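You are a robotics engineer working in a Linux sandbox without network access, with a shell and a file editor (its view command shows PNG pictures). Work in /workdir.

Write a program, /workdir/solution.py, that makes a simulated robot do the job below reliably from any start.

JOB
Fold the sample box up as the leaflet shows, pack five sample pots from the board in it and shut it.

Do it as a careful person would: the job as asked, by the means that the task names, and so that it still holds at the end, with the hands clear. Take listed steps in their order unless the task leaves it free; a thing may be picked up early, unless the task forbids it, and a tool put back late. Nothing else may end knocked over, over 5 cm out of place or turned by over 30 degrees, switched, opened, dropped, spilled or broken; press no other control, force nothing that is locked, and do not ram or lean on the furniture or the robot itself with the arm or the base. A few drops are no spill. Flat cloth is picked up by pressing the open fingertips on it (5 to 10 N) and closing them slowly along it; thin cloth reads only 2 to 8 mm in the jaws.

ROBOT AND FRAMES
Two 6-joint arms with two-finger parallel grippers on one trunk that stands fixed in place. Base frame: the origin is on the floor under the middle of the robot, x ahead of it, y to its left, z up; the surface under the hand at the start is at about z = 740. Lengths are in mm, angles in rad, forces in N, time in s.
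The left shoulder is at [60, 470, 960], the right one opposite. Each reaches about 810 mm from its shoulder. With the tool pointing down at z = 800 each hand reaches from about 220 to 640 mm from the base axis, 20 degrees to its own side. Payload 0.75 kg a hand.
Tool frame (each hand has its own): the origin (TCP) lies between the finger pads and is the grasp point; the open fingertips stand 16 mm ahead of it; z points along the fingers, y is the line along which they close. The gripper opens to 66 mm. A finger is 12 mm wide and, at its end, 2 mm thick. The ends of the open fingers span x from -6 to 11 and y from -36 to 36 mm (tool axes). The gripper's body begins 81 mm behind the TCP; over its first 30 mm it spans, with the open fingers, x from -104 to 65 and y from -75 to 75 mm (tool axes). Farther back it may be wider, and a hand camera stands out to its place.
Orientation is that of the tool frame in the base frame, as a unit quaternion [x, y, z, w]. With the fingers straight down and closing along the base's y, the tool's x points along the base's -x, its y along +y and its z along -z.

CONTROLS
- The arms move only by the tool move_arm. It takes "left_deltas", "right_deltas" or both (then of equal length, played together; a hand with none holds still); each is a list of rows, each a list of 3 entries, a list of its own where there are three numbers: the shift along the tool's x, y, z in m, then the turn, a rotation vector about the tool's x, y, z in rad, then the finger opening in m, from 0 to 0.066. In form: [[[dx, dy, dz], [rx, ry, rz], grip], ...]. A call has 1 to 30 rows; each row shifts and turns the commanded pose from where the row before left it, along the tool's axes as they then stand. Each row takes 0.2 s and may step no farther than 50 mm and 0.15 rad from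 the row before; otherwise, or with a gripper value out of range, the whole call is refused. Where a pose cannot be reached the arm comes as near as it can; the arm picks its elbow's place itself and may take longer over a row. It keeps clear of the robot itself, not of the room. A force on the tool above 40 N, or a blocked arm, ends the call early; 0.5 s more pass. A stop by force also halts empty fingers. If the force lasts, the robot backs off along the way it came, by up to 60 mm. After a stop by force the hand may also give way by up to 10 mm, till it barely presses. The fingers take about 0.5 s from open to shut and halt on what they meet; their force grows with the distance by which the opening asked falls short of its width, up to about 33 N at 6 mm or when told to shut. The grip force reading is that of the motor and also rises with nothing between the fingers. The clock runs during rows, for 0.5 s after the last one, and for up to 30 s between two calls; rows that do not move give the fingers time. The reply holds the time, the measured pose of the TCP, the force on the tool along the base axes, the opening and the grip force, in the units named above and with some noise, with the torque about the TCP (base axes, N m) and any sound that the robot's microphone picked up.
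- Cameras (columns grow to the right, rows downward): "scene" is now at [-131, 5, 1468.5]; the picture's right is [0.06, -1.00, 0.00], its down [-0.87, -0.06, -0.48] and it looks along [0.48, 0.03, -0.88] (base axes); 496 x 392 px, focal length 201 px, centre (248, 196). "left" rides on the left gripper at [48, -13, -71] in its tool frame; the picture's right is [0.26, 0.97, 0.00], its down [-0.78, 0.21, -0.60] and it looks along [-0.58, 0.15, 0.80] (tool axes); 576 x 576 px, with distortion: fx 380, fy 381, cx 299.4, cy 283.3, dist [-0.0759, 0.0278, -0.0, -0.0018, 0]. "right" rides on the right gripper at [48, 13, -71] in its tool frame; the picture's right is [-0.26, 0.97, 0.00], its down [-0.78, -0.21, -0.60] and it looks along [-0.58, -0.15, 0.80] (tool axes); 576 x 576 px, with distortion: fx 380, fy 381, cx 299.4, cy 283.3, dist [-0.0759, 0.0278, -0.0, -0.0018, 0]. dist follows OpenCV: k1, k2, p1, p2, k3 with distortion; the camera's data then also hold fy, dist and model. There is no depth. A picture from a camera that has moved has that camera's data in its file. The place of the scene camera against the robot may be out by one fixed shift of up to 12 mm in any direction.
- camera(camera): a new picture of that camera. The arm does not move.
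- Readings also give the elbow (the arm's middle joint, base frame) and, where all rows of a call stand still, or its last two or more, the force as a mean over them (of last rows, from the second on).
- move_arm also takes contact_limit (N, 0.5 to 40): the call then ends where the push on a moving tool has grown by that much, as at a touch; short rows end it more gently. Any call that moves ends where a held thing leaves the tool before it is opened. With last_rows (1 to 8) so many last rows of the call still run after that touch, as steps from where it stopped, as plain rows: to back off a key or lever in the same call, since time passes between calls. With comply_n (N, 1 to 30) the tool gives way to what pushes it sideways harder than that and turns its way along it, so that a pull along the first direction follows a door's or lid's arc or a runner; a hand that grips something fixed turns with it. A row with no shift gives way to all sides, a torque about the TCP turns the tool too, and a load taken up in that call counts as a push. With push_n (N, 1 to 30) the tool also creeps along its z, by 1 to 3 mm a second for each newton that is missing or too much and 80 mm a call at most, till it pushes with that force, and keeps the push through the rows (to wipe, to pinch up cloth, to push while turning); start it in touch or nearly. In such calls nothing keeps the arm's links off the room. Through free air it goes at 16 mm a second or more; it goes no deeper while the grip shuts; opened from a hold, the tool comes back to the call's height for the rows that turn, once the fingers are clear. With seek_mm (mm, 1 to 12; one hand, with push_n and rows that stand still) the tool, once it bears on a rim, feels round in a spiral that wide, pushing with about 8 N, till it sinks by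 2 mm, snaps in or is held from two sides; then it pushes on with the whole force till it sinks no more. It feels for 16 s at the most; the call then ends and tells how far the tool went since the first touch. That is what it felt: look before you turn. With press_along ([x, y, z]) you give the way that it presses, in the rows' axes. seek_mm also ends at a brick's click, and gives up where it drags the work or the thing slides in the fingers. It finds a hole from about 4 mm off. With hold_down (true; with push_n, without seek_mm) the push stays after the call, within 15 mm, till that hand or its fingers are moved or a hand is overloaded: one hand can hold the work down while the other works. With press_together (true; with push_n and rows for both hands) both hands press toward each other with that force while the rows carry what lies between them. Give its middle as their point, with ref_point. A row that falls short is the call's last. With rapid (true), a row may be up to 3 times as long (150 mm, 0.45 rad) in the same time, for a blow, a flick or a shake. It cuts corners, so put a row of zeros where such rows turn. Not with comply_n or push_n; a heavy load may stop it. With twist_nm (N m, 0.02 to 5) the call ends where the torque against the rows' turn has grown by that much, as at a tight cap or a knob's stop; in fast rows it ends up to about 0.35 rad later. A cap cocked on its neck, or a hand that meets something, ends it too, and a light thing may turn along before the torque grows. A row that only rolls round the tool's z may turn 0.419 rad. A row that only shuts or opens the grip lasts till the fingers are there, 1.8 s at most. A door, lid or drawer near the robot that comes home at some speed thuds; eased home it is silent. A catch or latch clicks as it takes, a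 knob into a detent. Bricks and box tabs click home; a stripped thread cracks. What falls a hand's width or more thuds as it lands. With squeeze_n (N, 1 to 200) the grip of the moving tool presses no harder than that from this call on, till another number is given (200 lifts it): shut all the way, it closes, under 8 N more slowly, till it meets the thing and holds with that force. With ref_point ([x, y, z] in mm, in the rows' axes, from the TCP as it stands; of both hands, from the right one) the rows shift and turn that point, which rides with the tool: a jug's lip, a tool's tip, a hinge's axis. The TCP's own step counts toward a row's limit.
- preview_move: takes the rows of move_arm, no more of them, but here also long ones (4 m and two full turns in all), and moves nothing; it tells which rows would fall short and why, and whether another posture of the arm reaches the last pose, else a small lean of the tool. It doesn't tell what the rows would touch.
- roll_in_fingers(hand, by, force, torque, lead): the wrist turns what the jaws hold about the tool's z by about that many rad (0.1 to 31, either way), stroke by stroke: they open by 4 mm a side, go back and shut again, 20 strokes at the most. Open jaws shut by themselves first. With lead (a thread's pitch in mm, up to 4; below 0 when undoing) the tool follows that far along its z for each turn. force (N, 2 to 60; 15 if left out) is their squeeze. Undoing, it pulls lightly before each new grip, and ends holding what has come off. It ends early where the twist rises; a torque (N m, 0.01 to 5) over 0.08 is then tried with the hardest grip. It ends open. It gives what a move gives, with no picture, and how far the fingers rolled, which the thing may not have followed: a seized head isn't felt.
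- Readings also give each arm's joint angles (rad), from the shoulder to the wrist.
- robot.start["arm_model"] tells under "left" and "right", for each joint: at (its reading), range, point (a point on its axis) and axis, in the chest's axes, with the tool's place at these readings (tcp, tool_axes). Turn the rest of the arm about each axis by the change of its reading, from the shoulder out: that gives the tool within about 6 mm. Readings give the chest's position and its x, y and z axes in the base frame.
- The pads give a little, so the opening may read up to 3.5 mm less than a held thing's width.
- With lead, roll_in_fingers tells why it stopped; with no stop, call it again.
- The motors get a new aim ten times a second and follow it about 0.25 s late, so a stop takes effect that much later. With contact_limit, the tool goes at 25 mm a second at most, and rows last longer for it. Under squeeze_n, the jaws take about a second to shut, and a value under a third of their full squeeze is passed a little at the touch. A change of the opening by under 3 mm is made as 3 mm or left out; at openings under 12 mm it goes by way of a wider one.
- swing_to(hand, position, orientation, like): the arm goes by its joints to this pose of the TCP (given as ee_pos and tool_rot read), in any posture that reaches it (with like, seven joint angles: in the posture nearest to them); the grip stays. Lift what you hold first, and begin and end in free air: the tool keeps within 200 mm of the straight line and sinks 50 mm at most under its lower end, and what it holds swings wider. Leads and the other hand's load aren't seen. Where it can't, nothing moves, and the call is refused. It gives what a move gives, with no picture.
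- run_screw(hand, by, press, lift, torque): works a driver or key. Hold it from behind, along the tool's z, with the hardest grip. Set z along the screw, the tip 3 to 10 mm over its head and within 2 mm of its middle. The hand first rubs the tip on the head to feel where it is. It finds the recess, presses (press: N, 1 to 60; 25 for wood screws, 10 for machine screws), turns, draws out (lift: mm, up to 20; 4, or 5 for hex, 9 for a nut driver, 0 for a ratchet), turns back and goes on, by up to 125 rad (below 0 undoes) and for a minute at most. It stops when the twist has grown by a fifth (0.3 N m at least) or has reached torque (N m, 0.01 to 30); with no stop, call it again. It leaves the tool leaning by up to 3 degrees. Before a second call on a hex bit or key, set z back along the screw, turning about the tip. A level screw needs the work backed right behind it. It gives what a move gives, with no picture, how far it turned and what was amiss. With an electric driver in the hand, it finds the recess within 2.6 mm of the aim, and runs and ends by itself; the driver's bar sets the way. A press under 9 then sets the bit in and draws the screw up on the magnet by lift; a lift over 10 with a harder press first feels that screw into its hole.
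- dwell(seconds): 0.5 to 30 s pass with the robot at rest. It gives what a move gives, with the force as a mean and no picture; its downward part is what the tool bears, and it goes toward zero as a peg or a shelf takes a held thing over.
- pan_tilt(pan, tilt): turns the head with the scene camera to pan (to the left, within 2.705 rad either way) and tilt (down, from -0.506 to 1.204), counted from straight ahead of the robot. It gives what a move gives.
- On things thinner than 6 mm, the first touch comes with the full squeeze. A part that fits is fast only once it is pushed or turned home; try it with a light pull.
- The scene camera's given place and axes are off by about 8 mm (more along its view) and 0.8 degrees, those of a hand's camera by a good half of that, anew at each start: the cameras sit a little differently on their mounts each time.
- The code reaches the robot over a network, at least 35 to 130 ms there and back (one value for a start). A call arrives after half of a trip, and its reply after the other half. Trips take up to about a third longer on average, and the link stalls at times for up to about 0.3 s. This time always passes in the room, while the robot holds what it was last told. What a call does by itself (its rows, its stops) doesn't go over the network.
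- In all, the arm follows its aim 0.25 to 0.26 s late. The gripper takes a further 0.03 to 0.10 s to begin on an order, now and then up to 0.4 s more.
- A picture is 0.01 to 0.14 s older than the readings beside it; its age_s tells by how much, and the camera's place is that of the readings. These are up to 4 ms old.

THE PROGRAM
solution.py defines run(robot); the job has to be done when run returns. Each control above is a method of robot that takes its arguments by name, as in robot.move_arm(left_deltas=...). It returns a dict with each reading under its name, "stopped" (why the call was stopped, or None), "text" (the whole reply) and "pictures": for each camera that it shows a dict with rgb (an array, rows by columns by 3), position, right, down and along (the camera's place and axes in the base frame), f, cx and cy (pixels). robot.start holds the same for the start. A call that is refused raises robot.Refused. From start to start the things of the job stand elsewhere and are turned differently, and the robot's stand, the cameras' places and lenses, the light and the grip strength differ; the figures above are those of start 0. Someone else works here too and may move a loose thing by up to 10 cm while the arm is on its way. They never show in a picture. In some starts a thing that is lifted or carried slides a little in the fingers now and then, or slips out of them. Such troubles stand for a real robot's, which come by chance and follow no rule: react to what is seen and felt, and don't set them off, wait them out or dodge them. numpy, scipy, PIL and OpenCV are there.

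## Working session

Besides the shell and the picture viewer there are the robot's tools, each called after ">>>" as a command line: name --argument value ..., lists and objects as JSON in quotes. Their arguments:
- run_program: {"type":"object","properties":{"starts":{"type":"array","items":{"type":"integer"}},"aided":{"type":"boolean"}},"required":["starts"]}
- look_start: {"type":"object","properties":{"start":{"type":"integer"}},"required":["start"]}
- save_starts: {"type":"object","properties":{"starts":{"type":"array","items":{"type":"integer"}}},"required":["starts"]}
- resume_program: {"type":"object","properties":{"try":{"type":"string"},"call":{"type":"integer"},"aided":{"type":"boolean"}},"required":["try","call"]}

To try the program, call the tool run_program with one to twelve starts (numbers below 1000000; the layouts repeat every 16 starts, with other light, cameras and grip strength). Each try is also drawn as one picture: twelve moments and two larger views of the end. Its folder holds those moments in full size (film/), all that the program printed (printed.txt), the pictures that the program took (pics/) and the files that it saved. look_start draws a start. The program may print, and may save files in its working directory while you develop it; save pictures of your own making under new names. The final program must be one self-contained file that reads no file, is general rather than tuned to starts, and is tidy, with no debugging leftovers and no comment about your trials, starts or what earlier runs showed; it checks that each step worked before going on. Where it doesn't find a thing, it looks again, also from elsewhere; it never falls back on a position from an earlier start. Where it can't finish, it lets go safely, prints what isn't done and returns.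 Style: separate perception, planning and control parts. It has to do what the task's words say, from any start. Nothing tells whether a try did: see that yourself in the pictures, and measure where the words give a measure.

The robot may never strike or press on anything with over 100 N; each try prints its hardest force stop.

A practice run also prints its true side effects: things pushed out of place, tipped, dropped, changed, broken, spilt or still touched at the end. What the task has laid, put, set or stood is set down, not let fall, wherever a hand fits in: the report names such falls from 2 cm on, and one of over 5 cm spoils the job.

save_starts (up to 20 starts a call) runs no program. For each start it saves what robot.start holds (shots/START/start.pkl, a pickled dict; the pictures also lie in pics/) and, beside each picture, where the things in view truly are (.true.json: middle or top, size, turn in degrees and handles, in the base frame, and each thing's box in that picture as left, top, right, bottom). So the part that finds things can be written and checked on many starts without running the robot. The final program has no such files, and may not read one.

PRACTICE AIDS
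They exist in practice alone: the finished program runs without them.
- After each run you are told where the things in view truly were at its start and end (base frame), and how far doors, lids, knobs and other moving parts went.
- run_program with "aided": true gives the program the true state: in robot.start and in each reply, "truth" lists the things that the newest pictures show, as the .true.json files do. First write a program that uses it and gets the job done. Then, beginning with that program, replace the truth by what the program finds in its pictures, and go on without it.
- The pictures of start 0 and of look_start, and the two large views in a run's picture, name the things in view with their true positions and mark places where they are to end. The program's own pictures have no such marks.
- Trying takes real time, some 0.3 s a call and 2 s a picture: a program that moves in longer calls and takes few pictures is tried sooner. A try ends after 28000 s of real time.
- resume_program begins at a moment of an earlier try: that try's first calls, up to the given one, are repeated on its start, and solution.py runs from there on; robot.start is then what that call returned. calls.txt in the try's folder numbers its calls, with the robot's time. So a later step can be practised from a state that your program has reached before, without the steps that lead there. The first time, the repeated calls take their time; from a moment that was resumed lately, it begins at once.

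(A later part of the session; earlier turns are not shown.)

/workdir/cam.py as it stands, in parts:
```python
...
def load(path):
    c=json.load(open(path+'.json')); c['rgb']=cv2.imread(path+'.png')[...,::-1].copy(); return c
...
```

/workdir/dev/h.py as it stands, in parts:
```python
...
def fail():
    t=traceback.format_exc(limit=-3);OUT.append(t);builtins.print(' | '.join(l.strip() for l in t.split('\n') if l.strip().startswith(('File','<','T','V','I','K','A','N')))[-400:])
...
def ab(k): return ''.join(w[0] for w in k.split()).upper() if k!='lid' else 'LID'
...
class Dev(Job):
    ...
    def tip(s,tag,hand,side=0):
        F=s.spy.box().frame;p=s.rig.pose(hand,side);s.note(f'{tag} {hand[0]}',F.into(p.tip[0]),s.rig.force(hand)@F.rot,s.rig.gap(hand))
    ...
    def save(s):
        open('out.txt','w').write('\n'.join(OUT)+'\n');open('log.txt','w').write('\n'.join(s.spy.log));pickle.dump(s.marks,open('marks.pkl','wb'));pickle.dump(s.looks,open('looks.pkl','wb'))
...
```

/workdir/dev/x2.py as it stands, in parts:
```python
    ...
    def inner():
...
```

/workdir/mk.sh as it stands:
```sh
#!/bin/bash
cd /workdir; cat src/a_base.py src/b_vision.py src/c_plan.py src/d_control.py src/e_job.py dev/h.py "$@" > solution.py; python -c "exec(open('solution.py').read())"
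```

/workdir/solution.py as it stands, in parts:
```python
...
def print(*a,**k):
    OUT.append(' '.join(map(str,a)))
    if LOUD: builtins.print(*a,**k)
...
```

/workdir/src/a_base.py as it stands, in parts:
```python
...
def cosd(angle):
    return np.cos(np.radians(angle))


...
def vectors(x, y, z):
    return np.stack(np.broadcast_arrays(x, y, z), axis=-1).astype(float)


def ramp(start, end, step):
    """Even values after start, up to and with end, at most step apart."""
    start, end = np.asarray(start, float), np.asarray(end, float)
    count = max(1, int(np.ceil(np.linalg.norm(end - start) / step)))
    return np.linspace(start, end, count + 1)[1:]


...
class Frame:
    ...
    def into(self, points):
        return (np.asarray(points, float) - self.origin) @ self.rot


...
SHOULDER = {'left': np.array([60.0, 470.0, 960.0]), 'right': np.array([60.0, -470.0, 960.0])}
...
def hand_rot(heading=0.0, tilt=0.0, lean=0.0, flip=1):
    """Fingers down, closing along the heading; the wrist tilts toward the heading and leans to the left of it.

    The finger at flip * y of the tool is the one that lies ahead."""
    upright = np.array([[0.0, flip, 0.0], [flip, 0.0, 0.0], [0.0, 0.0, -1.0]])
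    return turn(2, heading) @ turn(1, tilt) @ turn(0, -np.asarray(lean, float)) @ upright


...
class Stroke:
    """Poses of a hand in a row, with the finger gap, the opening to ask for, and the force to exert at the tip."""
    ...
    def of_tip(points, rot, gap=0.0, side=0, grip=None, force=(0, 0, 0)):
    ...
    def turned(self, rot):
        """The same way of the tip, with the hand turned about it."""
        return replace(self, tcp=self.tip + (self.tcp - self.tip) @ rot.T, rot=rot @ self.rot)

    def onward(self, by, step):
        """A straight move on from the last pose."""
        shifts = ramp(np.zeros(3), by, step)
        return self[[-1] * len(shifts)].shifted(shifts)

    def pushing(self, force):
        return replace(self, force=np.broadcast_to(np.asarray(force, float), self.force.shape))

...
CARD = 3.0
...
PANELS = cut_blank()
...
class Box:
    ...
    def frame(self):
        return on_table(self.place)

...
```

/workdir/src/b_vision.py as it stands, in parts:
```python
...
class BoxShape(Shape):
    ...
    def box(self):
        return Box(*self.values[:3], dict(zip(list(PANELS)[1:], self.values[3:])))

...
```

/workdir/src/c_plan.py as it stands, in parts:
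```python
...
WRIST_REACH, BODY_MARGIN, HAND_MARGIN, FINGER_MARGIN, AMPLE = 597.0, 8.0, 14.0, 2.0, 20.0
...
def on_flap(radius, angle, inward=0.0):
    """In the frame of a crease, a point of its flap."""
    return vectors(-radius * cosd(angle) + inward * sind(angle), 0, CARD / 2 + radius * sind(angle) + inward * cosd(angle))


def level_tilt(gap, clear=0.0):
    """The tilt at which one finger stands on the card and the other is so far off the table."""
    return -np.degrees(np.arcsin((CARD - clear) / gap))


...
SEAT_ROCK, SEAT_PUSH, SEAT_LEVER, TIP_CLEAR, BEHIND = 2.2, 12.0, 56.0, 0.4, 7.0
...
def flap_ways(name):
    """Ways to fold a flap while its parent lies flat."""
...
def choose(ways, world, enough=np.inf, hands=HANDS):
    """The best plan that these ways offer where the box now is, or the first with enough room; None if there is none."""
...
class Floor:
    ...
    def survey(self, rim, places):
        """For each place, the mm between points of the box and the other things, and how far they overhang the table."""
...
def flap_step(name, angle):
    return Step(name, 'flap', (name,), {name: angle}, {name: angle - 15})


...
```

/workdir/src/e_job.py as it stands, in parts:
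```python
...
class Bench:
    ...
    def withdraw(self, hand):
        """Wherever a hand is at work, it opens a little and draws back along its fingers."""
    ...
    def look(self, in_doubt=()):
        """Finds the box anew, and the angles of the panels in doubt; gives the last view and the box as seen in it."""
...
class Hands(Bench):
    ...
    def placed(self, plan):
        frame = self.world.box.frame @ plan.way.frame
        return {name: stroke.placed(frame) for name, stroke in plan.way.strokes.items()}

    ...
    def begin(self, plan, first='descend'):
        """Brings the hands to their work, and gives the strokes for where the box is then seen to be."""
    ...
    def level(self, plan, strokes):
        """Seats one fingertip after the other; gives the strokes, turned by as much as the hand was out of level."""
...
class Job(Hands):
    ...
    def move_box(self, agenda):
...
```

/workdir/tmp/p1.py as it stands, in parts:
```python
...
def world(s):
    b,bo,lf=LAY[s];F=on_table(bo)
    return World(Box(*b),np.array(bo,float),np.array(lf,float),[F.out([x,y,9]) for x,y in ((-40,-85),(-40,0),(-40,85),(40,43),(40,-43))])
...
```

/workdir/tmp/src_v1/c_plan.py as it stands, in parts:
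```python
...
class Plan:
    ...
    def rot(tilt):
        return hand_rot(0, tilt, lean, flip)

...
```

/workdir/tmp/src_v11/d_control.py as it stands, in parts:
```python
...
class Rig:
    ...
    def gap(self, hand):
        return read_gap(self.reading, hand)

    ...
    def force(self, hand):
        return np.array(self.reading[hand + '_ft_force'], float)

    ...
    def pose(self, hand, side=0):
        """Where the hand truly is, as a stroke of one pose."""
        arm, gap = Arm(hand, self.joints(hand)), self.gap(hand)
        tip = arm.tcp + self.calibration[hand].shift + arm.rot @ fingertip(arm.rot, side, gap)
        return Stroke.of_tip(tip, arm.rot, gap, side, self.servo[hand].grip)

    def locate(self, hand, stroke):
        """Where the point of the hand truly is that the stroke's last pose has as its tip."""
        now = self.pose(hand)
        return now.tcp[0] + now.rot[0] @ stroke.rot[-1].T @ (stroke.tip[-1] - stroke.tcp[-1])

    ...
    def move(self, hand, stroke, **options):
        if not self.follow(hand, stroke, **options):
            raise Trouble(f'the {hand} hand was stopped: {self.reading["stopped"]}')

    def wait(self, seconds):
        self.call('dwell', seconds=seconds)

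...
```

```bash
cd /workdir; grep -l push_n dev/*.py runs/*/solution.py | head -20; grep -h push_n dev/*.py | head; python - <<'E'
import pickle,glob,numpy as np
np.set_printoptions(precision=1,suppress=True,linewidth=200)
A=[]
for f in glob.glob('/workdir/runs/10[01]_*/all.pkl'):
    a=pickle.load(open(f,'rb'));print(f,len(a),a[0] if a else '')
E
grep -n "rock" -B3 -A3 runs/104_start4/out.txt | head -5; sed -n 60,100p runs/104_start4/log.txt
```

```text
dev/e8.py
runs/016_start11/solution.py
runs/024_start0/solution.py
runs/024_start1/solution.py
runs/024_start2/solution.py
runs/025_start10/solution.py
runs/025_start11/solution.py
runs/025_start12/solution.py
runs/025_start13/solution.py
runs/025_start14/solution.py
runs/025_start3/solution.py
runs/025_start4/solution.py
runs/025_start5/solution.py
runs/025_start6/solution.py
runs/025_start7/solution.py
runs/025_start8/solution.py
runs/025_start9/solution.py
        b.play({'left':b.line('left',p+[75,0,0],step=5)},push_n=10);b.rep('drag','left',pr)
/workdir/runs/100_start6/all.pkl 47 ('right side', 3.2, 16, np.float64(2.5106826441276224), np.float64(2.9554807764850883), np.float64(6.542400275433643), np.float64(10.043285791838983), np.float64(-10.489003669146946), np.float64(-10.789003669146943), 0.0, np.float64(-1.1831344461870263), np.float64(12.4), np.float64(-2.2276000507692633))
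/workdir/runs/100_start8/all.pkl 48 ('right side', 0, 8, np.float64(0.07415470729882545), np.float64(0.231133644686365), np.float64(6.502824774046401), np.float64(0.46750079222468344), np.float64(-0.9798722949955092), np.float64(-1.179872294995505), 8.0, np.float64(-5.2010096017493295), np.float64(13.8), np.float64(-0.008038412962674315))
/workdir/runs/101_start6/all.pkl 17 ('left side', np.float64(165.99246253932293), np.float64(250.949961788009), 0.1, 10, 5, 0.1, np.float64(0.21234450270344307), np.float64(5.972377728754478), np.float64(0.43739450611454345), np.float64(-1.4797833674012821), np.float64(-1.7797833674012793), 11.6, np.float64(-7.112825893942283), np.float64(28.9), np.float64(-6.112710394179429), np.float64(21.5), np.float64(0.0))
/workdir/runs/101_start12/all.pkl 24 ('left side', np.float64(107.5602131869301), np.float64(312.69893560480824), 0.6, 8, 5, 0.0, np.float64(0.6979754433325315), np.float64(6.320076766644753), np.float64(0.4927643577943073), np.float64(-1.1766723272603912), np.float64(-1.5766723272603969), 11.8, np.float64(-4.966257167220638), np.float64(23.3), np.float64(-7.395080852354868), np.float64(24.2), np.float64(0.17166417439502552))
/workdir/runs/101_start4/all.pkl 24 ('lid flap', np.float64(-2.4132438657183157), np.float64(264.7112577538499), 0.6, 8, 0, 0.1, np.float64(0.5185582966779587), np.float64(8.388804368895658), np.float64(1.160035089433805), np.float64(0.20516751856184356), np.float64(-0.29483248143815644), 11.5, np.float64(-1.31510857171825), np.float64(27.1), np.float64(1.2153849333422047), np.float64(10.2), np.float64(-0.9939240623471406))
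/workdir/runs/100_start0/all.pkl 46 ('right side', -0.5, 8, np.float64(0.02093000645150367), np.float64(0.20872585670704058), np.float64(5.0762529812328046), np.float64(1.3489966236585431), np.float64(-3.277647799769099), np.float64(-4.577647799769103), 6.9, np.float64(-7.792701485287087), np.float64(8.1), np.float64(-0.5642728058690513))
/workdir/runs/101_start3/all.pkl 19 ('left side', np.float64(168.19765966547044), np.float64(273.48153847452323), 0.6, 8, 5, 0.0, np.float64(0.7321819687454338), np.float64(5.913950713114204), np.float64(0.6615064958236374), np.float64(-1.7766723272603926), np.float64(-2.176672327260391), 11.6, np.float64(-7.844348025523894), np.float64(22.2), np.float64(-8.630861654035959), np.float64(27.0), np.float64(-0.0395736219661183))
9-== before right side call 49 t 127 295,178,-3 
10-   fit 52 l 0 0.89 [ 8.3  1.7 -0.1] 
11-   seat 0.4 | 295,178,-3 
12:   rock -0.9 -10.5 | 296,178,-3 RS:4
13-   TROUBLE the edge has slipped off the finger | 295,178,-3 
60 move_arm l [423.3 172.1 761.5] F[-5.  4. 18.] g65.9 15
61 move_arm l [420.7 170.6 845.3] F[ 0.  0. -3.] g65.9 12
62 move_arm l [ 305.7  271.8 1006.9] F[ 3. -3.  0.] g65.9 8
63 dwell  0
64 camera  0
65 move_arm l [293.1 233.5 982.3] F[ 4. -3. -0.] g65.9 29
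66 move_arm l [267.3 204.4 996.4] F[ 2. -3. -0.] g65.9 21
67 dwell  0
68 camera  0
69 move_arm l [255.2 162.2 987.9] F[-2.  3. -1.] g65.9 6
70 dwell  0
71 camera  0
72 move_arm l [431.4 189.3 836.8] F[-4.  2.  0.] g65.9 26
73 dwell  0
74 camera  0
75 move_arm l [426.2 192.2 766.6] F[ 5. -4. -2.] g65.9 7
76 move_arm l [426.1 192.4 761.8] F[-4.  3. 11.] g65.6 4
77 move_arm l [426.3 192.5 761.7] F[ 0.  0. 20.] g65.3 2
78 move_arm l [424.6 193.8 760.4] F[ 4. -2.  8.] g65.9 3
79 move_arm l [420.5 193.2 759.6] F[ 1.  0. 20.] g55.4 6
80 move_arm l [412.9 209.7 769.5] F[ 3. -1.  6.] g44.0 23
81 dwell  0
82 move_arm l [424.3 191.1 761.6] F[-3.  1. 13.] g65.8 15
83 move_arm l [421.9 189.7 846.3] F[ 0.  0. -2.] g65.8 12
84 move_arm l [ 308.   269.9 1005. ] F[ 1. -0. -1.] g65.8 8
85 dwell  0
86 camera  0
87 move_arm l [296.  212.3 983.1] F[ 4. -3.  1.] g65.8 29
88 move_arm l [279.7 181.2 995.2] F[ 2. -3.  1.] g65.8 17
89 dwell  0
90 camera  0
91 move_arm l [207.1 157.6 974.7] F[ 1. -3.  1.] g65.8 8
92 dwell  0
93 camera  0
94 move_arm l [286.5 207.  931.1] F[-2.  3. -1.] g0.0 24
95 dwell  0
96 camera  0
97 move_arm l [287.8 211.8 770. ] F[ 0. -1.  1.] g0.0 8
98 move_arm l [288.1 212.6 760.6] F[-1.  3. 16.] g0.0 4
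99 move_arm l [288.2 212.6 760.6] F[-3.  4. 21.] g0.0 2
100 move_arm l [284.2 213.1 760.7] F[ 6. -2. 10.] g0.0 1
```

```bash
cd /workdir; cat > dev/x14.py <<'E'
VARS='BCD'
def run(robot):
    j=Dev(robot);rig=j.rig;j.quiet=True
    try:
        j.survey();k=int(abs(j.world.box.x));count=0;todo=['left side','lid flap','right side','left lid wing','right lid wing']
        for rnd in range(3):
          if rnd and todo: j.move_box([[flap_step(n,0.) for n in todo]])
          for name in list(todo):
            plan=choose(flap_ways(name),j.world,AMPLE-5)
            if not plan or plan.merit<0: continue
            todo.remove(name);count+=1;var=VARS[(k+count)%len(VARS)]
            hand=plan.hand;L=PANELS[name].length
            r0=plan.way.strokes['outer seat'].rot[0];flip=int(np.sign(r0[0,1]));lean=float(np.round(np.degrees(np.arcsin(-r0[1,2]))))
            F=None
            try:
                st0=j.begin(plan);st=j.level(plan,st0);R=st['outer seat'].rot[0]@st0['outer seat'].rot[0].T
                F=j.world.box.frame@plan.way.frame;x0=(j.spy.box().frame@plan.way.frame).origin
                pinch=st['pinch 0'];rig.move(hand,pinch,squeeze_n=8);g=rig.gap(hand);inner=F.into(rig.pose(hand,flip).tip[0]);f=rig.force(hand)@F.rot
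                line=f"{var} {ab(name)} {hand[0]} {flip:+d} {lean:+.0f} d{(F.rot.T@(F.origin-SHOULDER[hand]))[:2].round()} g{g-pinch.gap[-1]:+.1f} in{inner[0]:.1f},{inner[2]:.1f} F{f[0]:.0f},{f[2]:.0f}"
                th=np.r_[np.linspace(0,2.1,5),3,4.5,ramp(4.5,43,3.5)];behind=g-L
                slide=np.interp(th,[4,22],[0,2.5 if var=='D' else 0])
                anchor=vectors(behind-slide,0,CARD);to=on_flap(L,th,-CARD/2)-anchor
                sl,w=np.degrees(np.arctan2(to[:,2],-to[:,0])),np.linalg.norm(to,axis=1)
                tilts=sl-sl[0]+level_tilt(w[0],TIP_CLEAR);gaps=w*cosd(sl-tilts)
                P={'B':17,'C':17,'D':19}[var]
                rock=Stroke.of_tip(anchor+X*(inner[0]-behind),hand_rot(0,tilts,lean,flip),gaps,flip,g-{'B':4,'C':9,'D':5.5}[var],vectors(3,0,-P)).placed(F).turned(R)
                for part,sq in zip((th<13,(th>=13)&(th<27),th>=27),{'B':(12,12,12),'C':(8.5,5.5,3.5),'D':(10,10,10)}[var]):
                    rig.move(hand,rock[np.flatnonzero(part)],squeeze_n=sq);f=rig.force(hand)@F.rot
                    mv=(F.rot.T@((j.spy.box().frame@plan.way.frame).origin-x0))[0]
                    line+=f" | {j.spy.truth[name]['now']:.0f} g{rig.gap(hand)-g:+.1f} m{mv:.0f} F{f[0]:.0f},{f[2]:.0f}"
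                rig.wait(1.5);line+=f" | {j.spy.truth[name]['now']:.0f}"
                rig.move(hand,st['ease 0']);rig.move(hand,rig.pose(hand).onward(70*Z,20))
                print('##',line,f"rest {j.spy.truth[name]['now']:.0f}")
            except Trouble as t:
                print('##',var,name,'trouble',str(t)[:60]);j.withdraw(hand)
            j.look()
    except Exception: fail()
    finally: j.save()
E
./mk.sh dev/x14.py
```

```text
(no output)
```

>>> run_program --starts '[0,4,6,8,9,3]' --aided true

```text
start 0: the program ran to its end; ended at 281 s after 129 calls; force stops 0; side effects: none; picture: runs/105_start0/film.png
truly, at the start (base frame, mm): sample box middle [409.0, 206.0, 741.0], turned -19.0 degrees; sample pot middle [424.0, -297.0, 761.0], turned -157.0 degrees; sample box inside top [409.0, 208.0, 743.0], turned -19.0 degrees; sample pot middle [445.0, -215.0, 761.0], turned 169.0 degrees; sample pot middle [357.0, -236.0, 761.0], turned -174.0 degrees; sample pot middle [467.0, -133.0, 761.0], turned 135.0 degrees; sample pot middle [378.0, -154.0, 761.0], turned 152.0 degrees; board middle [406.0, -205.0, 744.0], turned 165.0 degrees; sample box inner wall middle [360.0, 60.0, 741.0], turned to -0.0 degrees (shut 90.0, open 0.0); sample box left front ear middle [258.0, 151.0, 741.0], turned to -0.0 degrees (shut 90.0, open 0.0); sample box wall top middle [369.0, 86.0, 741.0], turned to -0.0 degrees (shut 90.0, open 0.0); sample box front wall middle [377.0, 112.0, 741.0], turned to -0.0 degrees (shut 90.0, open 0.0); sample box left side middle [289.0, 246.0, 741.0], turned to 0.0 degrees (shut 90.0, open 0.0); sample box right front ear middle [497.0, 71.0, 741.0], turned to -0.0 degrees (shut 90.0, open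 0.0); sample box right side middle [529.0, 166.0, 741.0], turned to 0.0 degrees (shut 90.0, open 0.0); sample box left back ear middle [321.0, 339.0, 741.0], turned to 0.0 degrees (shut 90.0, open 0.0)
truly, at the end (base frame, mm): sample box middle [401.0, 550.0, 742.0], turned -26.0 degrees; sample pot middle [424.0, -297.0, 761.0], turned -157.0 degrees; sample box inside top [401.0, 552.0, 743.0], turned -26.0 degrees; sample pot middle [445.0, -215.0, 761.0], turned 169.0 degrees; sample pot middle [357.0, -236.0, 761.0], turned -174.0 degrees; sample pot middle [467.0, -133.0, 761.0], turned 135.0 degrees; sample pot middle [378.0, -154.0, 761.0], turned 152.0 degrees; sample box back wall middle [444.0, 639.0, 742.0], turned to 0.0 degrees (shut 90.0, open 0.0); sample box right side middle [514.0, 495.0, 742.0], turned to 0.1 degrees (shut 90.0, open 0.0); sample box right back ear middle [557.0, 583.0, 742.0], turned to 0.7 degrees (shut 90.0, open 0.0); sample box front wall middle [357.0, 461.0, 742.0], turned to -0.0 degrees (shut 90.0, open 0.0); sample box wall top middle [345.0, 436.0, 741.0], turned to 0.0 degrees (shut 90.0, open 0.0); sample box left side middle [287.0, 606.0, 742.0], turned to 0.0 degrees (shut 90.0, open 0.0); sample box right front ear middle [470.0, 405.0, 742.0], turned to 0.1 degrees (shut 90.0, open 0.0); sample box lid middle [485.0, 723.0, 742.0], turned to -0.0 degrees (shut 90.0, open 0.0); sample box left back ear middle [331.0, 694.0, 742.0], turned to 0.0 degrees (shut 90.0, open 0.0)
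truly, parts that move: sample box inner wall turns from 90 (shut) to 0 (open) degrees: -0 at the start, -0 to -0 on the way, -0 at the end; sample box left front ear turns from 90 (shut) to 0 (open) degrees: -0 at the start, -0 to -0 on the way, 0 at the end; sample box wall top turns from 90 (shut) to 0 (open) degrees: -0 at the start, -0 to -0 on the way, 0 at the end; sample box front wall turns from 90 (shut) to 0 (open) degrees: -0 at the start, -0 to -0 on the way, -0 at the end; sample box left side turns from 90 (shut) to 0 (open) degrees: 0 at the start, 0 to 0 on the way, 0 at the end; sample box right front ear turns from 90 (shut) to 0 (open) degrees: -0 at the start, -0 to 0.1 on the way, 0.1 at the end; sample box right side turns from 90 (shut) to 0 (open) degrees: 0 at the start, 0 to 10.9 on the way, 0.1 at the end; sample box left back ear turns from 90 (shut) to 0 (open) degrees: 0 at the start, 0 to 0 on the way, 0 at the end
Traceback (most recent call last): | File "solution.py", line 2634, in run | File "solution.py", line 2505, in move_box | <run_path>.Trouble: the box has not followed the hand

start 4: the program ran to its end; ended at 246 s after 113 calls; force stops 0; side effects: none; picture: runs/105_start4/film.png
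truly, at the start (base frame, mm): sample box middle [350.0, 170.0, 741.0], turned -4.0 degrees; sample pot middle [398.0, -191.0, 761.0], turned 113.0 degrees; sample box inside top [350.0, 171.0, 743.0], turned -4.0 degrees; sample pot middle [347.0, -258.0, 761.0], turned 147.0 degrees; sample pot middle [295.0, -326.0, 761.0], turned -179.0 degrees; sample pot middle [257.0, -244.0, 761.0], turned 164.0 degrees; sample pot middle [309.0, -176.0, 761.0], turned 130.0 degrees; sample box inner wall middle [339.0, 16.0, 741.0], turned to -0.0 degrees (shut 90.0, open 0.0); sample box wall top middle [341.0, 43.0, 741.0], turned to -0.0 degrees (shut 90.0, open 0.0); sample box front wall middle [343.0, 71.0, 741.0], turned to -0.0 degrees (shut 90.0, open 0.0); sample box right front ear middle [468.0, 61.0, 741.0], turned to -0.0 degrees (shut 90.0, open 0.0); sample box left front ear middle [217.0, 80.0, 741.0], turned to -0.0 degrees (shut 90.0, open 0.0); sample box right side middle [476.0, 160.0, 741.0], turned to 0.0 degrees (shut 90.0, open 0.0); board middle [315.0, -234.0, 744.0], turned 143.0 degrees; sample box left side middle [224.0, 179.0, 741.0], turned to 0.0 degrees (shut 90.0, open 0.0); sample box back wall middle [358.0, 268.0, 741.0], turned to -0.0 degrees (shut 90.0, open 0.0)
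truly, at the end (base frame, mm): sample box middle [408.0, 96.0, 742.0], turned 1.0 degrees; sample pot middle [398.0, -191.0, 761.0], turned 113.0 degrees; sample box inside top [408.0, 97.0, 743.0], turned 1.0 degrees; sample pot middle [347.0, -258.0, 761.0], turned 147.0 degrees; sample pot middle [295.0, -326.0, 761.0], turned -179.0 degrees; sample pot middle [257.0, -244.0, 761.0], turned 164.0 degrees; sample pot middle [309.0, -176.0, 761.0], turned 130.0 degrees; sample box back wall middle [407.0, 195.0, 742.0], turned to 0.0 degrees (shut 90.0, open 0.0); sample box lid middle [406.0, 288.0, 742.0], turned to -0.0 degrees (shut 90.0, open 0.0); sample box left back ear middle [281.0, 193.0, 742.0], turned to 0.0 degrees (shut 90.0, open 0.0); sample box right back ear middle [533.0, 195.0, 746.0], turned to 0.0 degrees (shut 90.0, open 0.0); sample box left lid wing middle [291.0, 290.0, 742.0], turned to 0.1 degrees (shut 90.0, open 0.0); sample box right lid wing middle [522.0, 292.0, 742.0], turned to 0.1 degrees (shut 90.0, open 0.0); sample box left side middle [282.0, 95.0, 742.0], turned to 0.0 degrees (shut 90.0, open 0.0); sample box lid flap middle [405.0, 377.0, 743.0], turned to 5.6 degrees (shut 90.0, open 0.0); sample box right side middle [534.0, 97.0, 746.0], turned to 11.6 degrees (shut 90.0, open 0.0)
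truly, parts that move: sample box inner wall turns from 90 (shut) to 0 (open) degrees: -0 at the start, -0 to -0 on the way, 0 at the end; sample box wall top turns from 90 (shut) to 0 (open) degrees: -0 at the start, -0 to -0 on the way, -0 at the end; sample box front wall turns from 90 (shut) to 0 (open) degrees: -0 at the start, -0 to -0 on the way, 0 at the end; sample box right front ear turns from 90 (shut) to 0 (open) degrees: -0 at the start, -0 to -0 on the way, -0 at the end; sample box left front ear turns from 90 (shut) to 0 (open) degrees: -0 at the start, -0 to -0 on the way, 0 at the end; sample box right side turns from 90 (shut) to 0 (open) degrees: 0 at the start, 0 to 25.2 on the way, 11.6 at the end; sample box left side turns from 90 (shut) to 0 (open) degrees: 0 at the start, 0 to 0 on the way, 0 at the end; sample box back wall turns from 90 (shut) to 0 (open) degrees: -0 at the start, -0 to -0 on the way, 0 at the end

start 6: the program ran to its end; ended at 183 s after 83 calls; force stops 0; side effects: none; picture: runs/105_start6/film.png
truly, at the start (base frame, mm): sample box middle [370.0, 232.0, 741.0], turned -65.0 degrees; sample pot middle [491.0, -49.0, 761.0], turned -165.0 degrees; sample box inside top [371.0, 233.0, 743.0], turned -65.0 degrees; sample pot middle [404.0, -22.0, 761.0], turned 178.0 degrees; sample pot middle [506.0, -132.0, 761.0], turned -131.0 degrees; sample pot middle [420.0, -105.0, 761.0], turned -148.0 degrees; sample pot middle [475.0, 35.0, 761.0], turned 161.0 degrees; sample box right front ear middle [333.0, 76.0, 741.0], turned to -0.0 degrees (shut 90.0, open 0.0); sample box front wall middle [280.0, 190.0, 741.0], turned to -0.0 degrees (shut 90.0, open 0.0); sample box wall top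 middle [255.0, 178.0, 741.0], turned to -0.0 degrees (shut 90.0, open 0.0); sample box inner wall middle [230.0, 167.0, 741.0], turned to -0.0 degrees (shut 90.0, open 0.0); sample box right side middle [424.0, 118.0, 741.0], turned to 0.0 degrees (shut 90.0, open 0.0); sample box left front ear middle [225.0, 304.0, 741.0], turned to -0.0 degrees (shut 90.0, open 0.0); sample box right back ear middle [512.0, 161.0, 741.0], turned to 0.0 degrees (shut 90.0, open 0.0); sample box back wall middle [459.0, 275.0, 741.0], turned to -0.0 degrees (shut 90.0, open 0.0); sample box left side middle [316.0, 346.0, 741.0], turned to 0.0 degrees (shut 90.0, open 0.0)
truly, at the end (base frame, mm): sample box middle [366.0, 473.0, 742.0], turned -73.0 degrees; sample pot middle [491.0, -49.0, 761.0], turned -165.0 degrees; sample box inside top [368.0, 474.0, 743.0], turned -73.0 degrees; sample pot middle [404.0, -22.0, 761.0], turned 178.0 degrees; sample pot middle [506.0, -132.0, 761.0], turned -131.0 degrees; sample pot middle [420.0, -105.0, 761.0], turned -148.0 degrees; sample pot middle [475.0, 35.0, 761.0], turned 161.0 degrees; sample box back wall middle [461.0, 503.0, 742.0], turned to -0.0 degrees (shut 90.0, open 0.0); sample box left side middle [329.0, 592.0, 750.0], turned to 19.9 degrees (shut 90.0, open 0.0); sample box front wall middle [272.0, 444.0, 742.0], turned to 0.0 degrees (shut 90.0, open 0.0); sample box left back ear middle [423.0, 621.0, 750.0], turned to 0.0 degrees (shut 90.0, open 0.0); sample box right side middle [404.0, 353.0, 742.0], turned to 0.0 degrees (shut 90.0, open 0.0); sample box wall top middle [246.0, 435.0, 742.0], turned to 0.0 degrees (shut 90.0, open 0.0); sample box left front ear middle [234.0, 562.0, 750.0], turned to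 0.0 degrees (shut 90.0, open 0.0); sample box right back ear middle [498.0, 382.0, 742.0], turned to 0.1 degrees (shut 90.0, open 0.0); sample box inner wall middle [219.0, 427.0, 742.0], turned to 0.0 degrees (shut 90.0, open 0.0)
truly, parts that move: sample box right front ear turns from 90 (shut) to 0 (open) degrees: -0 at the start, -0 to -0 on the way, 0 at the end; sample box front wall turns from 90 (shut) to 0 (open) degrees: -0 at the start, -0 to -0 on the way, 0 at the end; sample box wall top turns from 90 (shut) to 0 (open) degrees: -0 at the start, -0 to -0 on the way, 0 at the end; sample box inner wall turns from 90 (shut) to 0 (open) degrees: -0 at the start, -0 to -0 on the way, 0 at the end; sample box right side turns from 90 (shut) to 0 (open) degrees: 0 at the start, 0 to 0 on the way, 0 at the end; sample box left front ear turns from 90 (shut) to 0 (open) degrees: -0 at the start, -0 to -0 on the way, 0 at the end; sample box right back ear turns from 90 (shut) to 0 (open) degrees: 0 at the start, 0 to 0.1 on the way, 0.1 at the end; sample box back wall turns from 90 (shut) to 0 (open) degrees: -0 at the start, -0 to -0 on the way, -0 at the end
Traceback (most recent call last): | File "solution.py", line 2634, in run | File "solution.py", line 2505, in move_box | <run_path>.Trouble: the box has not followed the hand

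start 8: the program ran to its end; ended at 249 s after 112 calls; force stops 0; side effects: none; picture: runs/105_start8/film.png
truly, at the start (base frame, mm): sample box middle [294.0, 197.0, 741.0], turned -63.0 degrees; sample pot middle [339.0, -145.0, 761.0], turned -89.0 degrees; sample box inside top [296.0, 197.0, 743.0], turned -63.0 degrees; sample pot middle [490.0, -148.0, 761.0], turned -38.0 degrees; sample pot middle [417.0, -192.0, 761.0], turned -72.0 degrees; sample pot middle [412.0, -101.0, 761.0], turned -55.0 degrees; sample pot middle [485.0, -57.0, 761.0], turned -21.0 degrees; sample box back wall middle [383.0, 241.0, 741.0], turned to -0.0 degrees (shut 90.0, open 0.0); sample box right back ear middle [439.0, 128.0, 741.0], turned to 0.0 degrees (shut 90.0, open 0.0); sample box right side middle [351.0, 84.0, 741.0], turned to 0.0 degrees (shut 90.0, open 0.0); board middle [433.0, -136.0, 744.0], turned -59.0 degrees; sample box lid middle [466.0, 283.0, 741.0], turned to -0.0 degrees (shut 90.0, open 0.0); sample box right lid wing middle [521.0, 181.0, 741.0], turned to 0.0 degrees (shut 90.0, open 0.0); sample box front wall middle [206.0, 153.0, 741.0], turned to -0.0 degrees (shut 90.0, open 0.0); sample box right front ear middle [261.0, 39.0, 741.0], turned to -0.0 degrees (shut 90.0, open 0.0); sample box left back ear middle [326.0, 353.0, 741.0], turned to 0.0 degrees (shut 90.0, open 0.0)
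truly, at the end (base frame, mm): sample box middle [376.0, 128.0, 742.0], turned -62.0 degrees; sample pot middle [339.0, -145.0, 761.0], turned -89.0 degrees; sample box inside top [378.0, 129.0, 743.0], turned -62.0 degrees; sample pot middle [490.0, -148.0, 761.0], turned -38.0 degrees; sample pot middle [417.0, -192.0, 761.0], turned -72.0 degrees; sample pot middle [412.0, -101.0, 761.0], turned -55.0 degrees; sample pot middle [485.0, -57.0, 761.0], turned -21.0 degrees; sample box back wall middle [463.0, 175.0, 742.0], turned to 0.0 degrees (shut 90.0, open 0.0); sample box right back ear middle [522.0, 63.0, 743.0], turned to 0.0 degrees (shut 90.0, open 0.0); sample box right side middle [435.0, 17.0, 743.0], turned to 4.4 degrees (shut 90.0, open 0.0); sample box lid middle [546.0, 219.0, 742.0], turned to -0.0 degrees (shut 90.0, open 0.0); sample box left back ear middle [404.0, 284.0, 750.0], turned to 0.0 degrees (shut 90.0, open 0.0); sample box left side middle [317.0, 238.0, 750.0], turned to 20.6 degrees (shut 90.0, open 0.0); sample box front wall middle [289.0, 81.0, 742.0], turned to 0.0 degrees (shut 90.0, open 0.0); sample box right lid wing middle [603.0, 118.0, 742.0], turned to 0.0 degrees (shut 90.0, open 0.0); sample box right front ear middle [347.0, -30.0, 743.0], turned to -0.0 degrees (shut 90.0, open 0.0)
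truly, parts that move: sample box back wall turns from 90 (shut) to 0 (open) degrees: -0 at the start, -0 to -0 on the way, 0 at the end; sample box right back ear turns from 90 (shut) to 0 (open) degrees: 0 at the start, 0 to 0 on the way, 0 at the end; sample box right side turns from 90 (shut) to 0 (open) degrees: 0 at the start, 0 to 11.3 on the way, 4.4 at the end; sample box lid turns from 90 (shut) to 0 (open) degrees: -0 at the start, -0 to -0 on the way, -0 at the end; sample box right lid wing turns from 90 (shut) to 0 (open) degrees: 0 at the start, 0 to 0 on the way, 0 at the end; sample box front wall turns from 90 (shut) to 0 (open) degrees: -0 at the start, -0 to -0 on the way, 0 at the end; sample box right front ear turns from 90 (shut) to 0 (open) degrees: -0 at the start, -0 to -0 on the way, -0 at the end; sample box left back ear turns from 90 (shut) to 0 (open) degrees: 0 at the start, 0 to 0 on the way, 0 at the end

start 9: the program ran to its end; ended at 165 s after 67 calls; force stops 0; side effects: none; picture: runs/105_start9/film.png
truly, at the start (base frame, mm): sample box middle [344.0, 172.0, 741.0], turned -68.0 degrees; sample pot middle [455.0, -207.0, 761.0], turned -122.0 degrees; sample box inside top [346.0, 172.0, 743.0], turned -68.0 degrees; sample pot middle [426.0, -127.0, 761.0], turned -156.0 degrees; sample pot middle [397.0, -47.0, 761.0], turned 170.0 degrees; sample pot middle [336.0, -115.0, 761.0], turned -173.0 degrees; sample pot middle [365.0, -194.0, 761.0], turned -139.0 degrees; sample box right side middle [391.0, 55.0, 741.0], turned to 0.0 degrees (shut 90.0, open 0.0); sample box front wall middle [253.0, 135.0, 741.0], turned to -0.0 degrees (shut 90.0, open 0.0); sample box right front ear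 middle [298.0, 18.0, 741.0], turned to -0.0 degrees (shut 90.0, open 0.0); sample box wall top middle [227.0, 125.0, 741.0], turned to -0.0 degrees (shut 90.0, open 0.0); sample box inner wall middle [201.0, 115.0, 741.0], turned to -0.0 degrees (shut 90.0, open 0.0); sample box back wall middle [436.0, 208.0, 741.0], turned to -0.0 degrees (shut 90.0, open 0.0); sample box right back ear middle [482.0, 91.0, 741.0], turned to 0.0 degrees (shut 90.0, open 0.0); sample box left side middle [298.0, 289.0, 741.0], turned to 0.0 degrees (shut 90.0, open 0.0); sample box left front ear middle [205.0, 252.0, 741.0], turned to -0.0 degrees (shut 90.0, open 0.0)
truly, at the end (base frame, mm): sample box middle [310.0, 462.0, 742.0], turned -67.0 degrees; sample pot middle [455.0, -207.0, 761.0], turned -122.0 degrees; sample box inside top [312.0, 463.0, 743.0], turned -67.0 degrees; sample pot middle [426.0, -127.0, 761.0], turned -156.0 degrees; sample pot middle [397.0, -47.0, 761.0], turned 170.0 degrees; sample pot middle [336.0, -115.0, 761.0], turned -173.0 degrees; sample pot middle [365.0, -194.0, 761.0], turned -139.0 degrees; sample box back wall middle [401.0, 501.0, 742.0], turned to 0.0 degrees (shut 90.0, open 0.0); sample box left side middle [261.0, 579.0, 742.0], turned to 0.1 degrees (shut 90.0, open 0.0); sample box front wall middle [219.0, 424.0, 742.0], turned to 0.0 degrees (shut 90.0, open 0.0); sample box left back ear middle [352.0, 617.0, 742.0], turned to 0.0 degrees (shut 90.0, open 0.0); sample box wall top middle [194.0, 413.0, 742.0], turned to -0.0 degrees (shut 90.0, open 0.0); sample box right side middle [360.0, 346.0, 742.0], turned to 0.1 degrees (shut 90.0, open 0.0); sample box left front ear middle [169.0, 539.0, 742.0], turned to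 0.0 degrees (shut 90.0, open 0.0); sample box right back ear middle [450.0, 385.0, 742.0], turned to 0.0 degrees (shut 90.0, open 0.0); sample box inner wall middle [169.0, 402.0, 742.0], turned to -0.0 degrees (shut 90.0, open 0.0)
truly, parts that move: sample box right side turns from 90 (shut) to 0 (open) degrees: 0 at the start, 0 to 0.1 on the way, 0.1 at the end; sample box front wall turns from 90 (shut) to 0 (open) degrees: -0 at the start, -0 to 0.1 on the way, 0 at the end; sample box right front ear turns from 90 (shut) to 0 (open) degrees: -0 at the start, -0 to -0 on the way, -0 at the end; sample box wall top turns from 90 (shut) to 0 (open) degrees: -0 at the start, -0 to -0 on the way, -0 at the end; sample box inner wall turns from 90 (shut) to 0 (open) degrees: -0 at the start, -0 to -0 on the way, -0 at the end; sample box back wall turns from 90 (shut) to 0 (open) degrees: -0 at the start, -0 to -0 on the way, 0 at the end; sample box right back ear turns from 90 (shut) to 0 (open) degrees: 0 at the start, 0 to 0 on the way, 0 at the end; sample box left side turns from 90 (shut) to 0 (open) degrees: 0 at the start, 0 to 0.1 on the way, 0.1 at the end
Traceback (most recent call last): | File "solution.py", line 2634, in run | File "solution.py", line 2505, in move_box | <run_path>.Trouble: the box has not followed the hand

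start 3: the program ran to its end; ended at 258 s after 120 calls; force stops 0; side effects: none; picture: runs/105_start3/film.png
truly, at the start (base frame, mm): sample box middle [341.0, 211.0, 741.0], turned -88.0 degrees; sample pot middle [330.0, -129.0, 761.0], turned 37.0 degrees; sample box inside top [342.0, 211.0, 743.0], turned -88.0 degrees; sample pot middle [283.0, -58.0, 761.0], turned 71.0 degrees; sample pot middle [373.0, -50.0, 761.0], turned 54.0 degrees; sample pot middle [377.0, -200.0, 761.0], turned 3.0 degrees; sample pot middle [420.0, -121.0, 761.0], turned 20.0 degrees; board middle [363.0, -107.0, 744.0], turned 33.0 degrees; sample box right side middle [344.0, 85.0, 741.0], turned to 0.0 degrees (shut 90.0, open 0.0); sample box right front ear middle [244.0, 82.0, 741.0], turned to -0.0 degrees (shut 90.0, open 0.0); sample box front wall middle [242.0, 208.0, 741.0], turned to -0.0 degrees (shut 90.0, open 0.0); sample box right back ear middle [442.0, 88.0, 741.0], turned to 0.0 degrees (shut 90.0, open 0.0); sample box back wall middle [439.0, 214.0, 741.0], turned to -0.0 degrees (shut 90.0, open 0.0); sample box left side middle [337.0, 337.0, 741.0], turned to 0.0 degrees (shut 90.0, open 0.0); sample box left front ear middle [237.0, 334.0, 741.0], turned to -0.0 degrees (shut 90.0, open 0.0); sample box right lid wing middle [539.0, 101.0, 741.0], turned to 0.0 degrees (shut 90.0, open 0.0)
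truly, at the end (base frame, mm): sample box middle [281.0, 296.0, 742.0], turned -84.0 degrees; sample pot middle [330.0, -129.0, 761.0], turned 37.0 degrees; sample box inside top [283.0, 296.0, 743.0], turned -84.0 degrees; sample pot middle [283.0, -58.0, 761.0], turned 71.0 degrees; sample pot middle [373.0, -50.0, 761.0], turned 54.0 degrees; sample pot middle [377.0, -200.0, 761.0], turned 3.0 degrees; sample pot middle [420.0, -121.0, 761.0], turned 20.0 degrees; sample box right side middle [293.0, 171.0, 742.0], turned to 0.0 degrees (shut 90.0, open 0.0); sample box front wall middle [183.0, 286.0, 741.0], turned to 0.0 degrees (shut 90.0, open 0.0); sample box right front ear middle [194.0, 161.0, 742.0], turned to 0.0 degrees (shut 90.0, open 0.0); sample box back wall middle [379.0, 306.0, 742.0], turned to -0.0 degrees (shut 90.0, open 0.0); sample box right back ear middle [391.0, 181.0, 742.0], turned to 0.0 degrees (shut 90.0, open 0.0); sample box left side middle [268.0, 420.0, 750.0], turned to 20.8 degrees (shut 90.0, open 0.0); sample box left front ear middle [169.0, 410.0, 750.0], turned to -0.0 degrees (shut 90.0, open 0.0); sample box left back ear middle [366.0, 430.0, 750.0], turned to 0.0 degrees (shut 90.0, open 0.0); sample box lid middle [472.0, 315.0, 742.0], turned to 0.0 degrees (shut 90.0, open 0.0)
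truly, parts that move: sample box right side turns from 90 (shut) to 0 (open) degrees: 0 at the start, 0 to 0 on the way, 0 at the end; sample box right front ear turns from 90 (shut) to 0 (open) degrees: -0 at the start, -0 to -0 on the way, 0 at the end; sample box front wall turns from 90 (shut) to 0 (open) degrees: -0 at the start, -0 to -0 on the way, 0 at the end; sample box right back ear turns from 90 (shut) to 0 (open) degrees: 0 at the start, 0 to 0 on the way, 0 at the end; sample box back wall turns from 90 (shut) to 0 (open) degrees: -0 at the start, -0 to -0 on the way, -0 at the end; sample box left side turns from 90 (shut) to 0 (open) degrees: 0 at the start, 0 to 45.9 on the way, 20.8 at the end; sample box left front ear turns from 90 (shut) to 0 (open) degrees: -0 at the start, -0 to -0 on the way, -0 at the end; sample box right lid wing turns from 90 (shut) to 0 (open) degrees: 0 at the start, 0 to 11.3 on the way, 5.2 at the end
```

```bash
cd /workdir; grep -h "^##" runs/105_*/out.txt | sort | cut -c4-
```

```text
B LLW l +1 -24 d[317.  62.] g-2.1 in6.7,2.7 F-8,26 | 11 g-1.7 m1 F-8,24 | 25 g-2.4 m1 F-7,24 | 42 g-3.4 m1 F-7,24 | 43 rest 19
B LLW l -1 -0 d[257. 365.] g+2.3 in7.0,2.9 F-5,23 | 11 g-0.7 m0 F-6,24 | 25 g-1.4 m0 F-5,21 | 42 g-3.2 m0 F-6,22 | 43 rest 19
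B RLW l +1 -24 d[-351.   67.] g+0.3 in8.5,2.8 F-3,11 | 11 g-1.6 m1 F-6,11 | 0 g-5.1 m0 F-5,12 | 0 g-5.7 m1 F4,26 | 0 rest 0
B RS l +1 -0 d[-367. -255.] g+1.3 in8.4,2.9 F-2,18 | 0 g-4.9 m2 F-6,11 | 0 g-5.2 m2 F-5,11 | 0 g-5.9 m2 F-5,10 | 0 rest 0
B RS l +1 -12 d[-416. -107.] g-1.2 in6.5,2.9 F-4,15 | 11 g-0.4 m0 F-7,12 | 4 g-5.0 m1 F-4,13 | 4 g-5.5 m1 F-3,8 | 4 rest 4
C LF l -1 -0 d[ 14. 319.] g+2.7 in6.7,3.1 F-6,23 | 12 g-0.5 m0 F-4,13 | 24 g-1.3 m0 F-4,25 | 6 g-9.3 m-0 F-2,21 | 6 rest 6
C LLW l -1 -12 d[167. 483.] g-0.2 in6.4,2.9 F-6,23 | 11 g-0.3 m-0 F-5,20 | 25 g-1.0 m-0 F-5,23 | 40 g-5.6 m-0 F-6,21 | 38 rest 17
C LS l -1 +12 d[347. 114.] g-2.5 in5.5,3.0 F-8,24 | 12 g-0.2 m0 F-6,20 | 26 g-1.1 m0 F-7,22 | 45 g-2.9 m0 F-6,22 | 45 rest 21
C RS l +1 -24 d[-431.   95.] g+0.7 in6.5,2.9 F-2,18 | 11 g-2.3 m-1 F-5,14 | 0 g-8.9 m-1 F-1,15 | 0 g-9.2 m-1 F0,15 | 0 rest 0
D LF l -1 -0 d[-119.  393.] g+2.6 in6.1,2.9 F-3,19 | 11 g-0.3 m0 F-2,16 | 26 g-1.7 m0 F-1,14 | 43 g-3.3 m0 F-0,26 | 44 rest 20
D LLW l -1 -0 d[251. 293.] g-2.0 in5.8,3.0 F-6,23 | 11 g-0.5 m0 F-6,23 | 26 g-1.4 m0 F-4,22 | 44 g-2.7 m0 F-4,23 | 44 rest 20
D LLW l -1 -0 d[284. 333.] g-2.9 in4.8,2.9 F-7,22 | 11 g-0.6 m0 F-5,23 | 26 g-1.2 m0 F-6,25 | 44 g-3.5 m0 F-5,23 | 44 rest 20
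D LS l -1 +12 d[250. 178.] g-0.8 in7.0,2.9 F-4,19 | 12 g-0.7 m-1 F-5,20 | 27 g-2.8 m-1 F-5,24 | 44 g-7.0 m-1 F-5,24 | 43 rest 20
D LS l -1 -0 d[168. 274.] g-0.1 in6.9,3.1 F-3,23 | 12 g-0.3 m0 F-5,23 | 27 g-1.7 m0 F-4,24 | 46 g-3.5 m0 F-4,25 | 46 rest 21
D RLW l +1 +12 d[-292. -415.] g-0.9 in7.2,3.0 F-4,10 | 11 g-0.7 m4 F-3,16 | 5 g-5.6 m4 F-1,17 | 5 g-7.0 m4 F3,28 | 5 rest 5
D RLW l -1 +24 d[-426.  -93.] g+0.5 in7.8,2.9 F-5,12 | 11 g-0.3 m0 F-5,18 | 0 g-6.6 m-4 F5,22 | 0 g-7.3 m-4 F6,23 | 0 rest 0
D RS l -1 -0 d[-354.  280.] g-1.4 in4.6,2.9 F-4,17 | 12 g-1.2 m-2 F-3,14 | 25 g-3.8 m-1 F-3,16 | 12 g-7.3 m-1 F1,19 | 12 rest 12
```

```bash
cd /workdir; cat > dev/x15.py <<'E'
VARS={'D':(19,3),'E':(27,3),'F':(19,8),'G':(26,8)}
def run(robot):
    j=Dev(robot);rig=j.rig;j.quiet=True
    try:
        j.survey();rng=np.random.default_rng(int(abs(j.world.box.x)));todo=['left side','lid flap','right side','left lid wing','right lid wing']
        def dx(name,hand): F=j.world.box.frame@PANELS[name].frame;return (F.rot.T@(F.origin-SHOULDER[hand]))[0]
        todo=[n for n in todo if dx(n,'left')<-100]
        for rnd in range(2):
          if rnd and todo: j.move_box([[flap_step(n,0.) for n in todo]])
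          for name in list(todo):
           for var in rng.permutation(list(VARS)):
            plan=choose(flap_ways(name),j.world,AMPLE-5,['left'])
            if not plan or plan.merit<-5: break
            if name in todo: todo.remove(name)
            hand=plan.hand;L=PANELS[name].length
            r0=plan.way.strokes['outer seat'].rot[0];flip=int(np.sign(r0[0,1]));lean=float(np.round(np.degrees(np.arcsin(-r0[1,2]))))
            try:
                st0=j.begin(plan);st=j.level(plan,st0);R=st['outer seat'].rot[0]@st0['outer seat'].rot[0].T
                F=j.world.box.frame@plan.way.frame;x0=(j.spy.box().frame@plan.way.frame).origin;a0=j.spy.truth[name]['now']
                pinch=st['pinch 0'];rig.move(hand,pinch,squeeze_n=8);g=rig.gap(hand);inner=F.into(rig.pose(hand,flip).tip[0]);f=rig.force(hand)@F.rot
                line=f"{var} {ab(name)} {flip:+d} {lean:+.0f} d{(F.rot.T@(F.origin-SHOULDER[hand]))[:2].round()} a{a0:.0f} g{g-pinch.gap[-1]:+.1f} in{inner[0]:.1f} F{f[0]:.0f},{f[2]:.0f}"
                th=np.r_[np.linspace(0,2.1,5),3,4.5,ramp(4.5,27,3.5)];behind=g-L
                slide=np.interp(th,[4,22],[0,1.5])
                anchor=vectors(behind-slide,0,CARD);to=on_flap(L,th,-CARD/2)-anchor
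                sl,w=np.degrees(np.arctan2(to[:,2],-to[:,0])),np.linalg.norm(to,axis=1)
                tilts=sl-sl[0]+level_tilt(w[0],TIP_CLEAR);gaps=w*cosd(sl-tilts)
                P,H=VARS[var]
                rock=Stroke.of_tip(anchor+X*(inner[0]-behind),hand_rot(0,tilts,lean,flip),gaps,flip,g-5.5,vectors(H,0,-P)).placed(F).turned(R)
                for part in (th<12,(th>=12)&(th<19),th>=19):
                    part=rock[np.flatnonzero(part)];rig.move(hand,part,squeeze_n=10);f=rig.force(hand)@F.rot
                    now=j.spy.box().frame@plan.way.frame;mv=(F.rot.T@(now.origin-x0))[0];e=(rig.locate(hand,part)-part.tip[-1])@F.rot
                    line+=f" | {j.spy.truth[name]['now']:.0f} g{rig.gap(hand)-g:+.1f} m{mv:.0f} e{e[0]:.1f},{e[2]:.1f} F{f[0]:.0f},{f[2]:.0f}"
                rig.move(hand,replace(rock[[-2,-4,-6,-8,0,0]],grip=np.full(6,g+4)).pushing(-5*Z));rig.move(hand,rig.pose(hand).onward(70*Z,20))
                print('##',line)
            except Trouble as t:
                print('##',var,name,'trouble',str(t)[:90]);j.withdraw(hand)
    except Exception: fail()
    finally: j.save()
E
./mk.sh dev/x15.py
```

```text
(no output)
```

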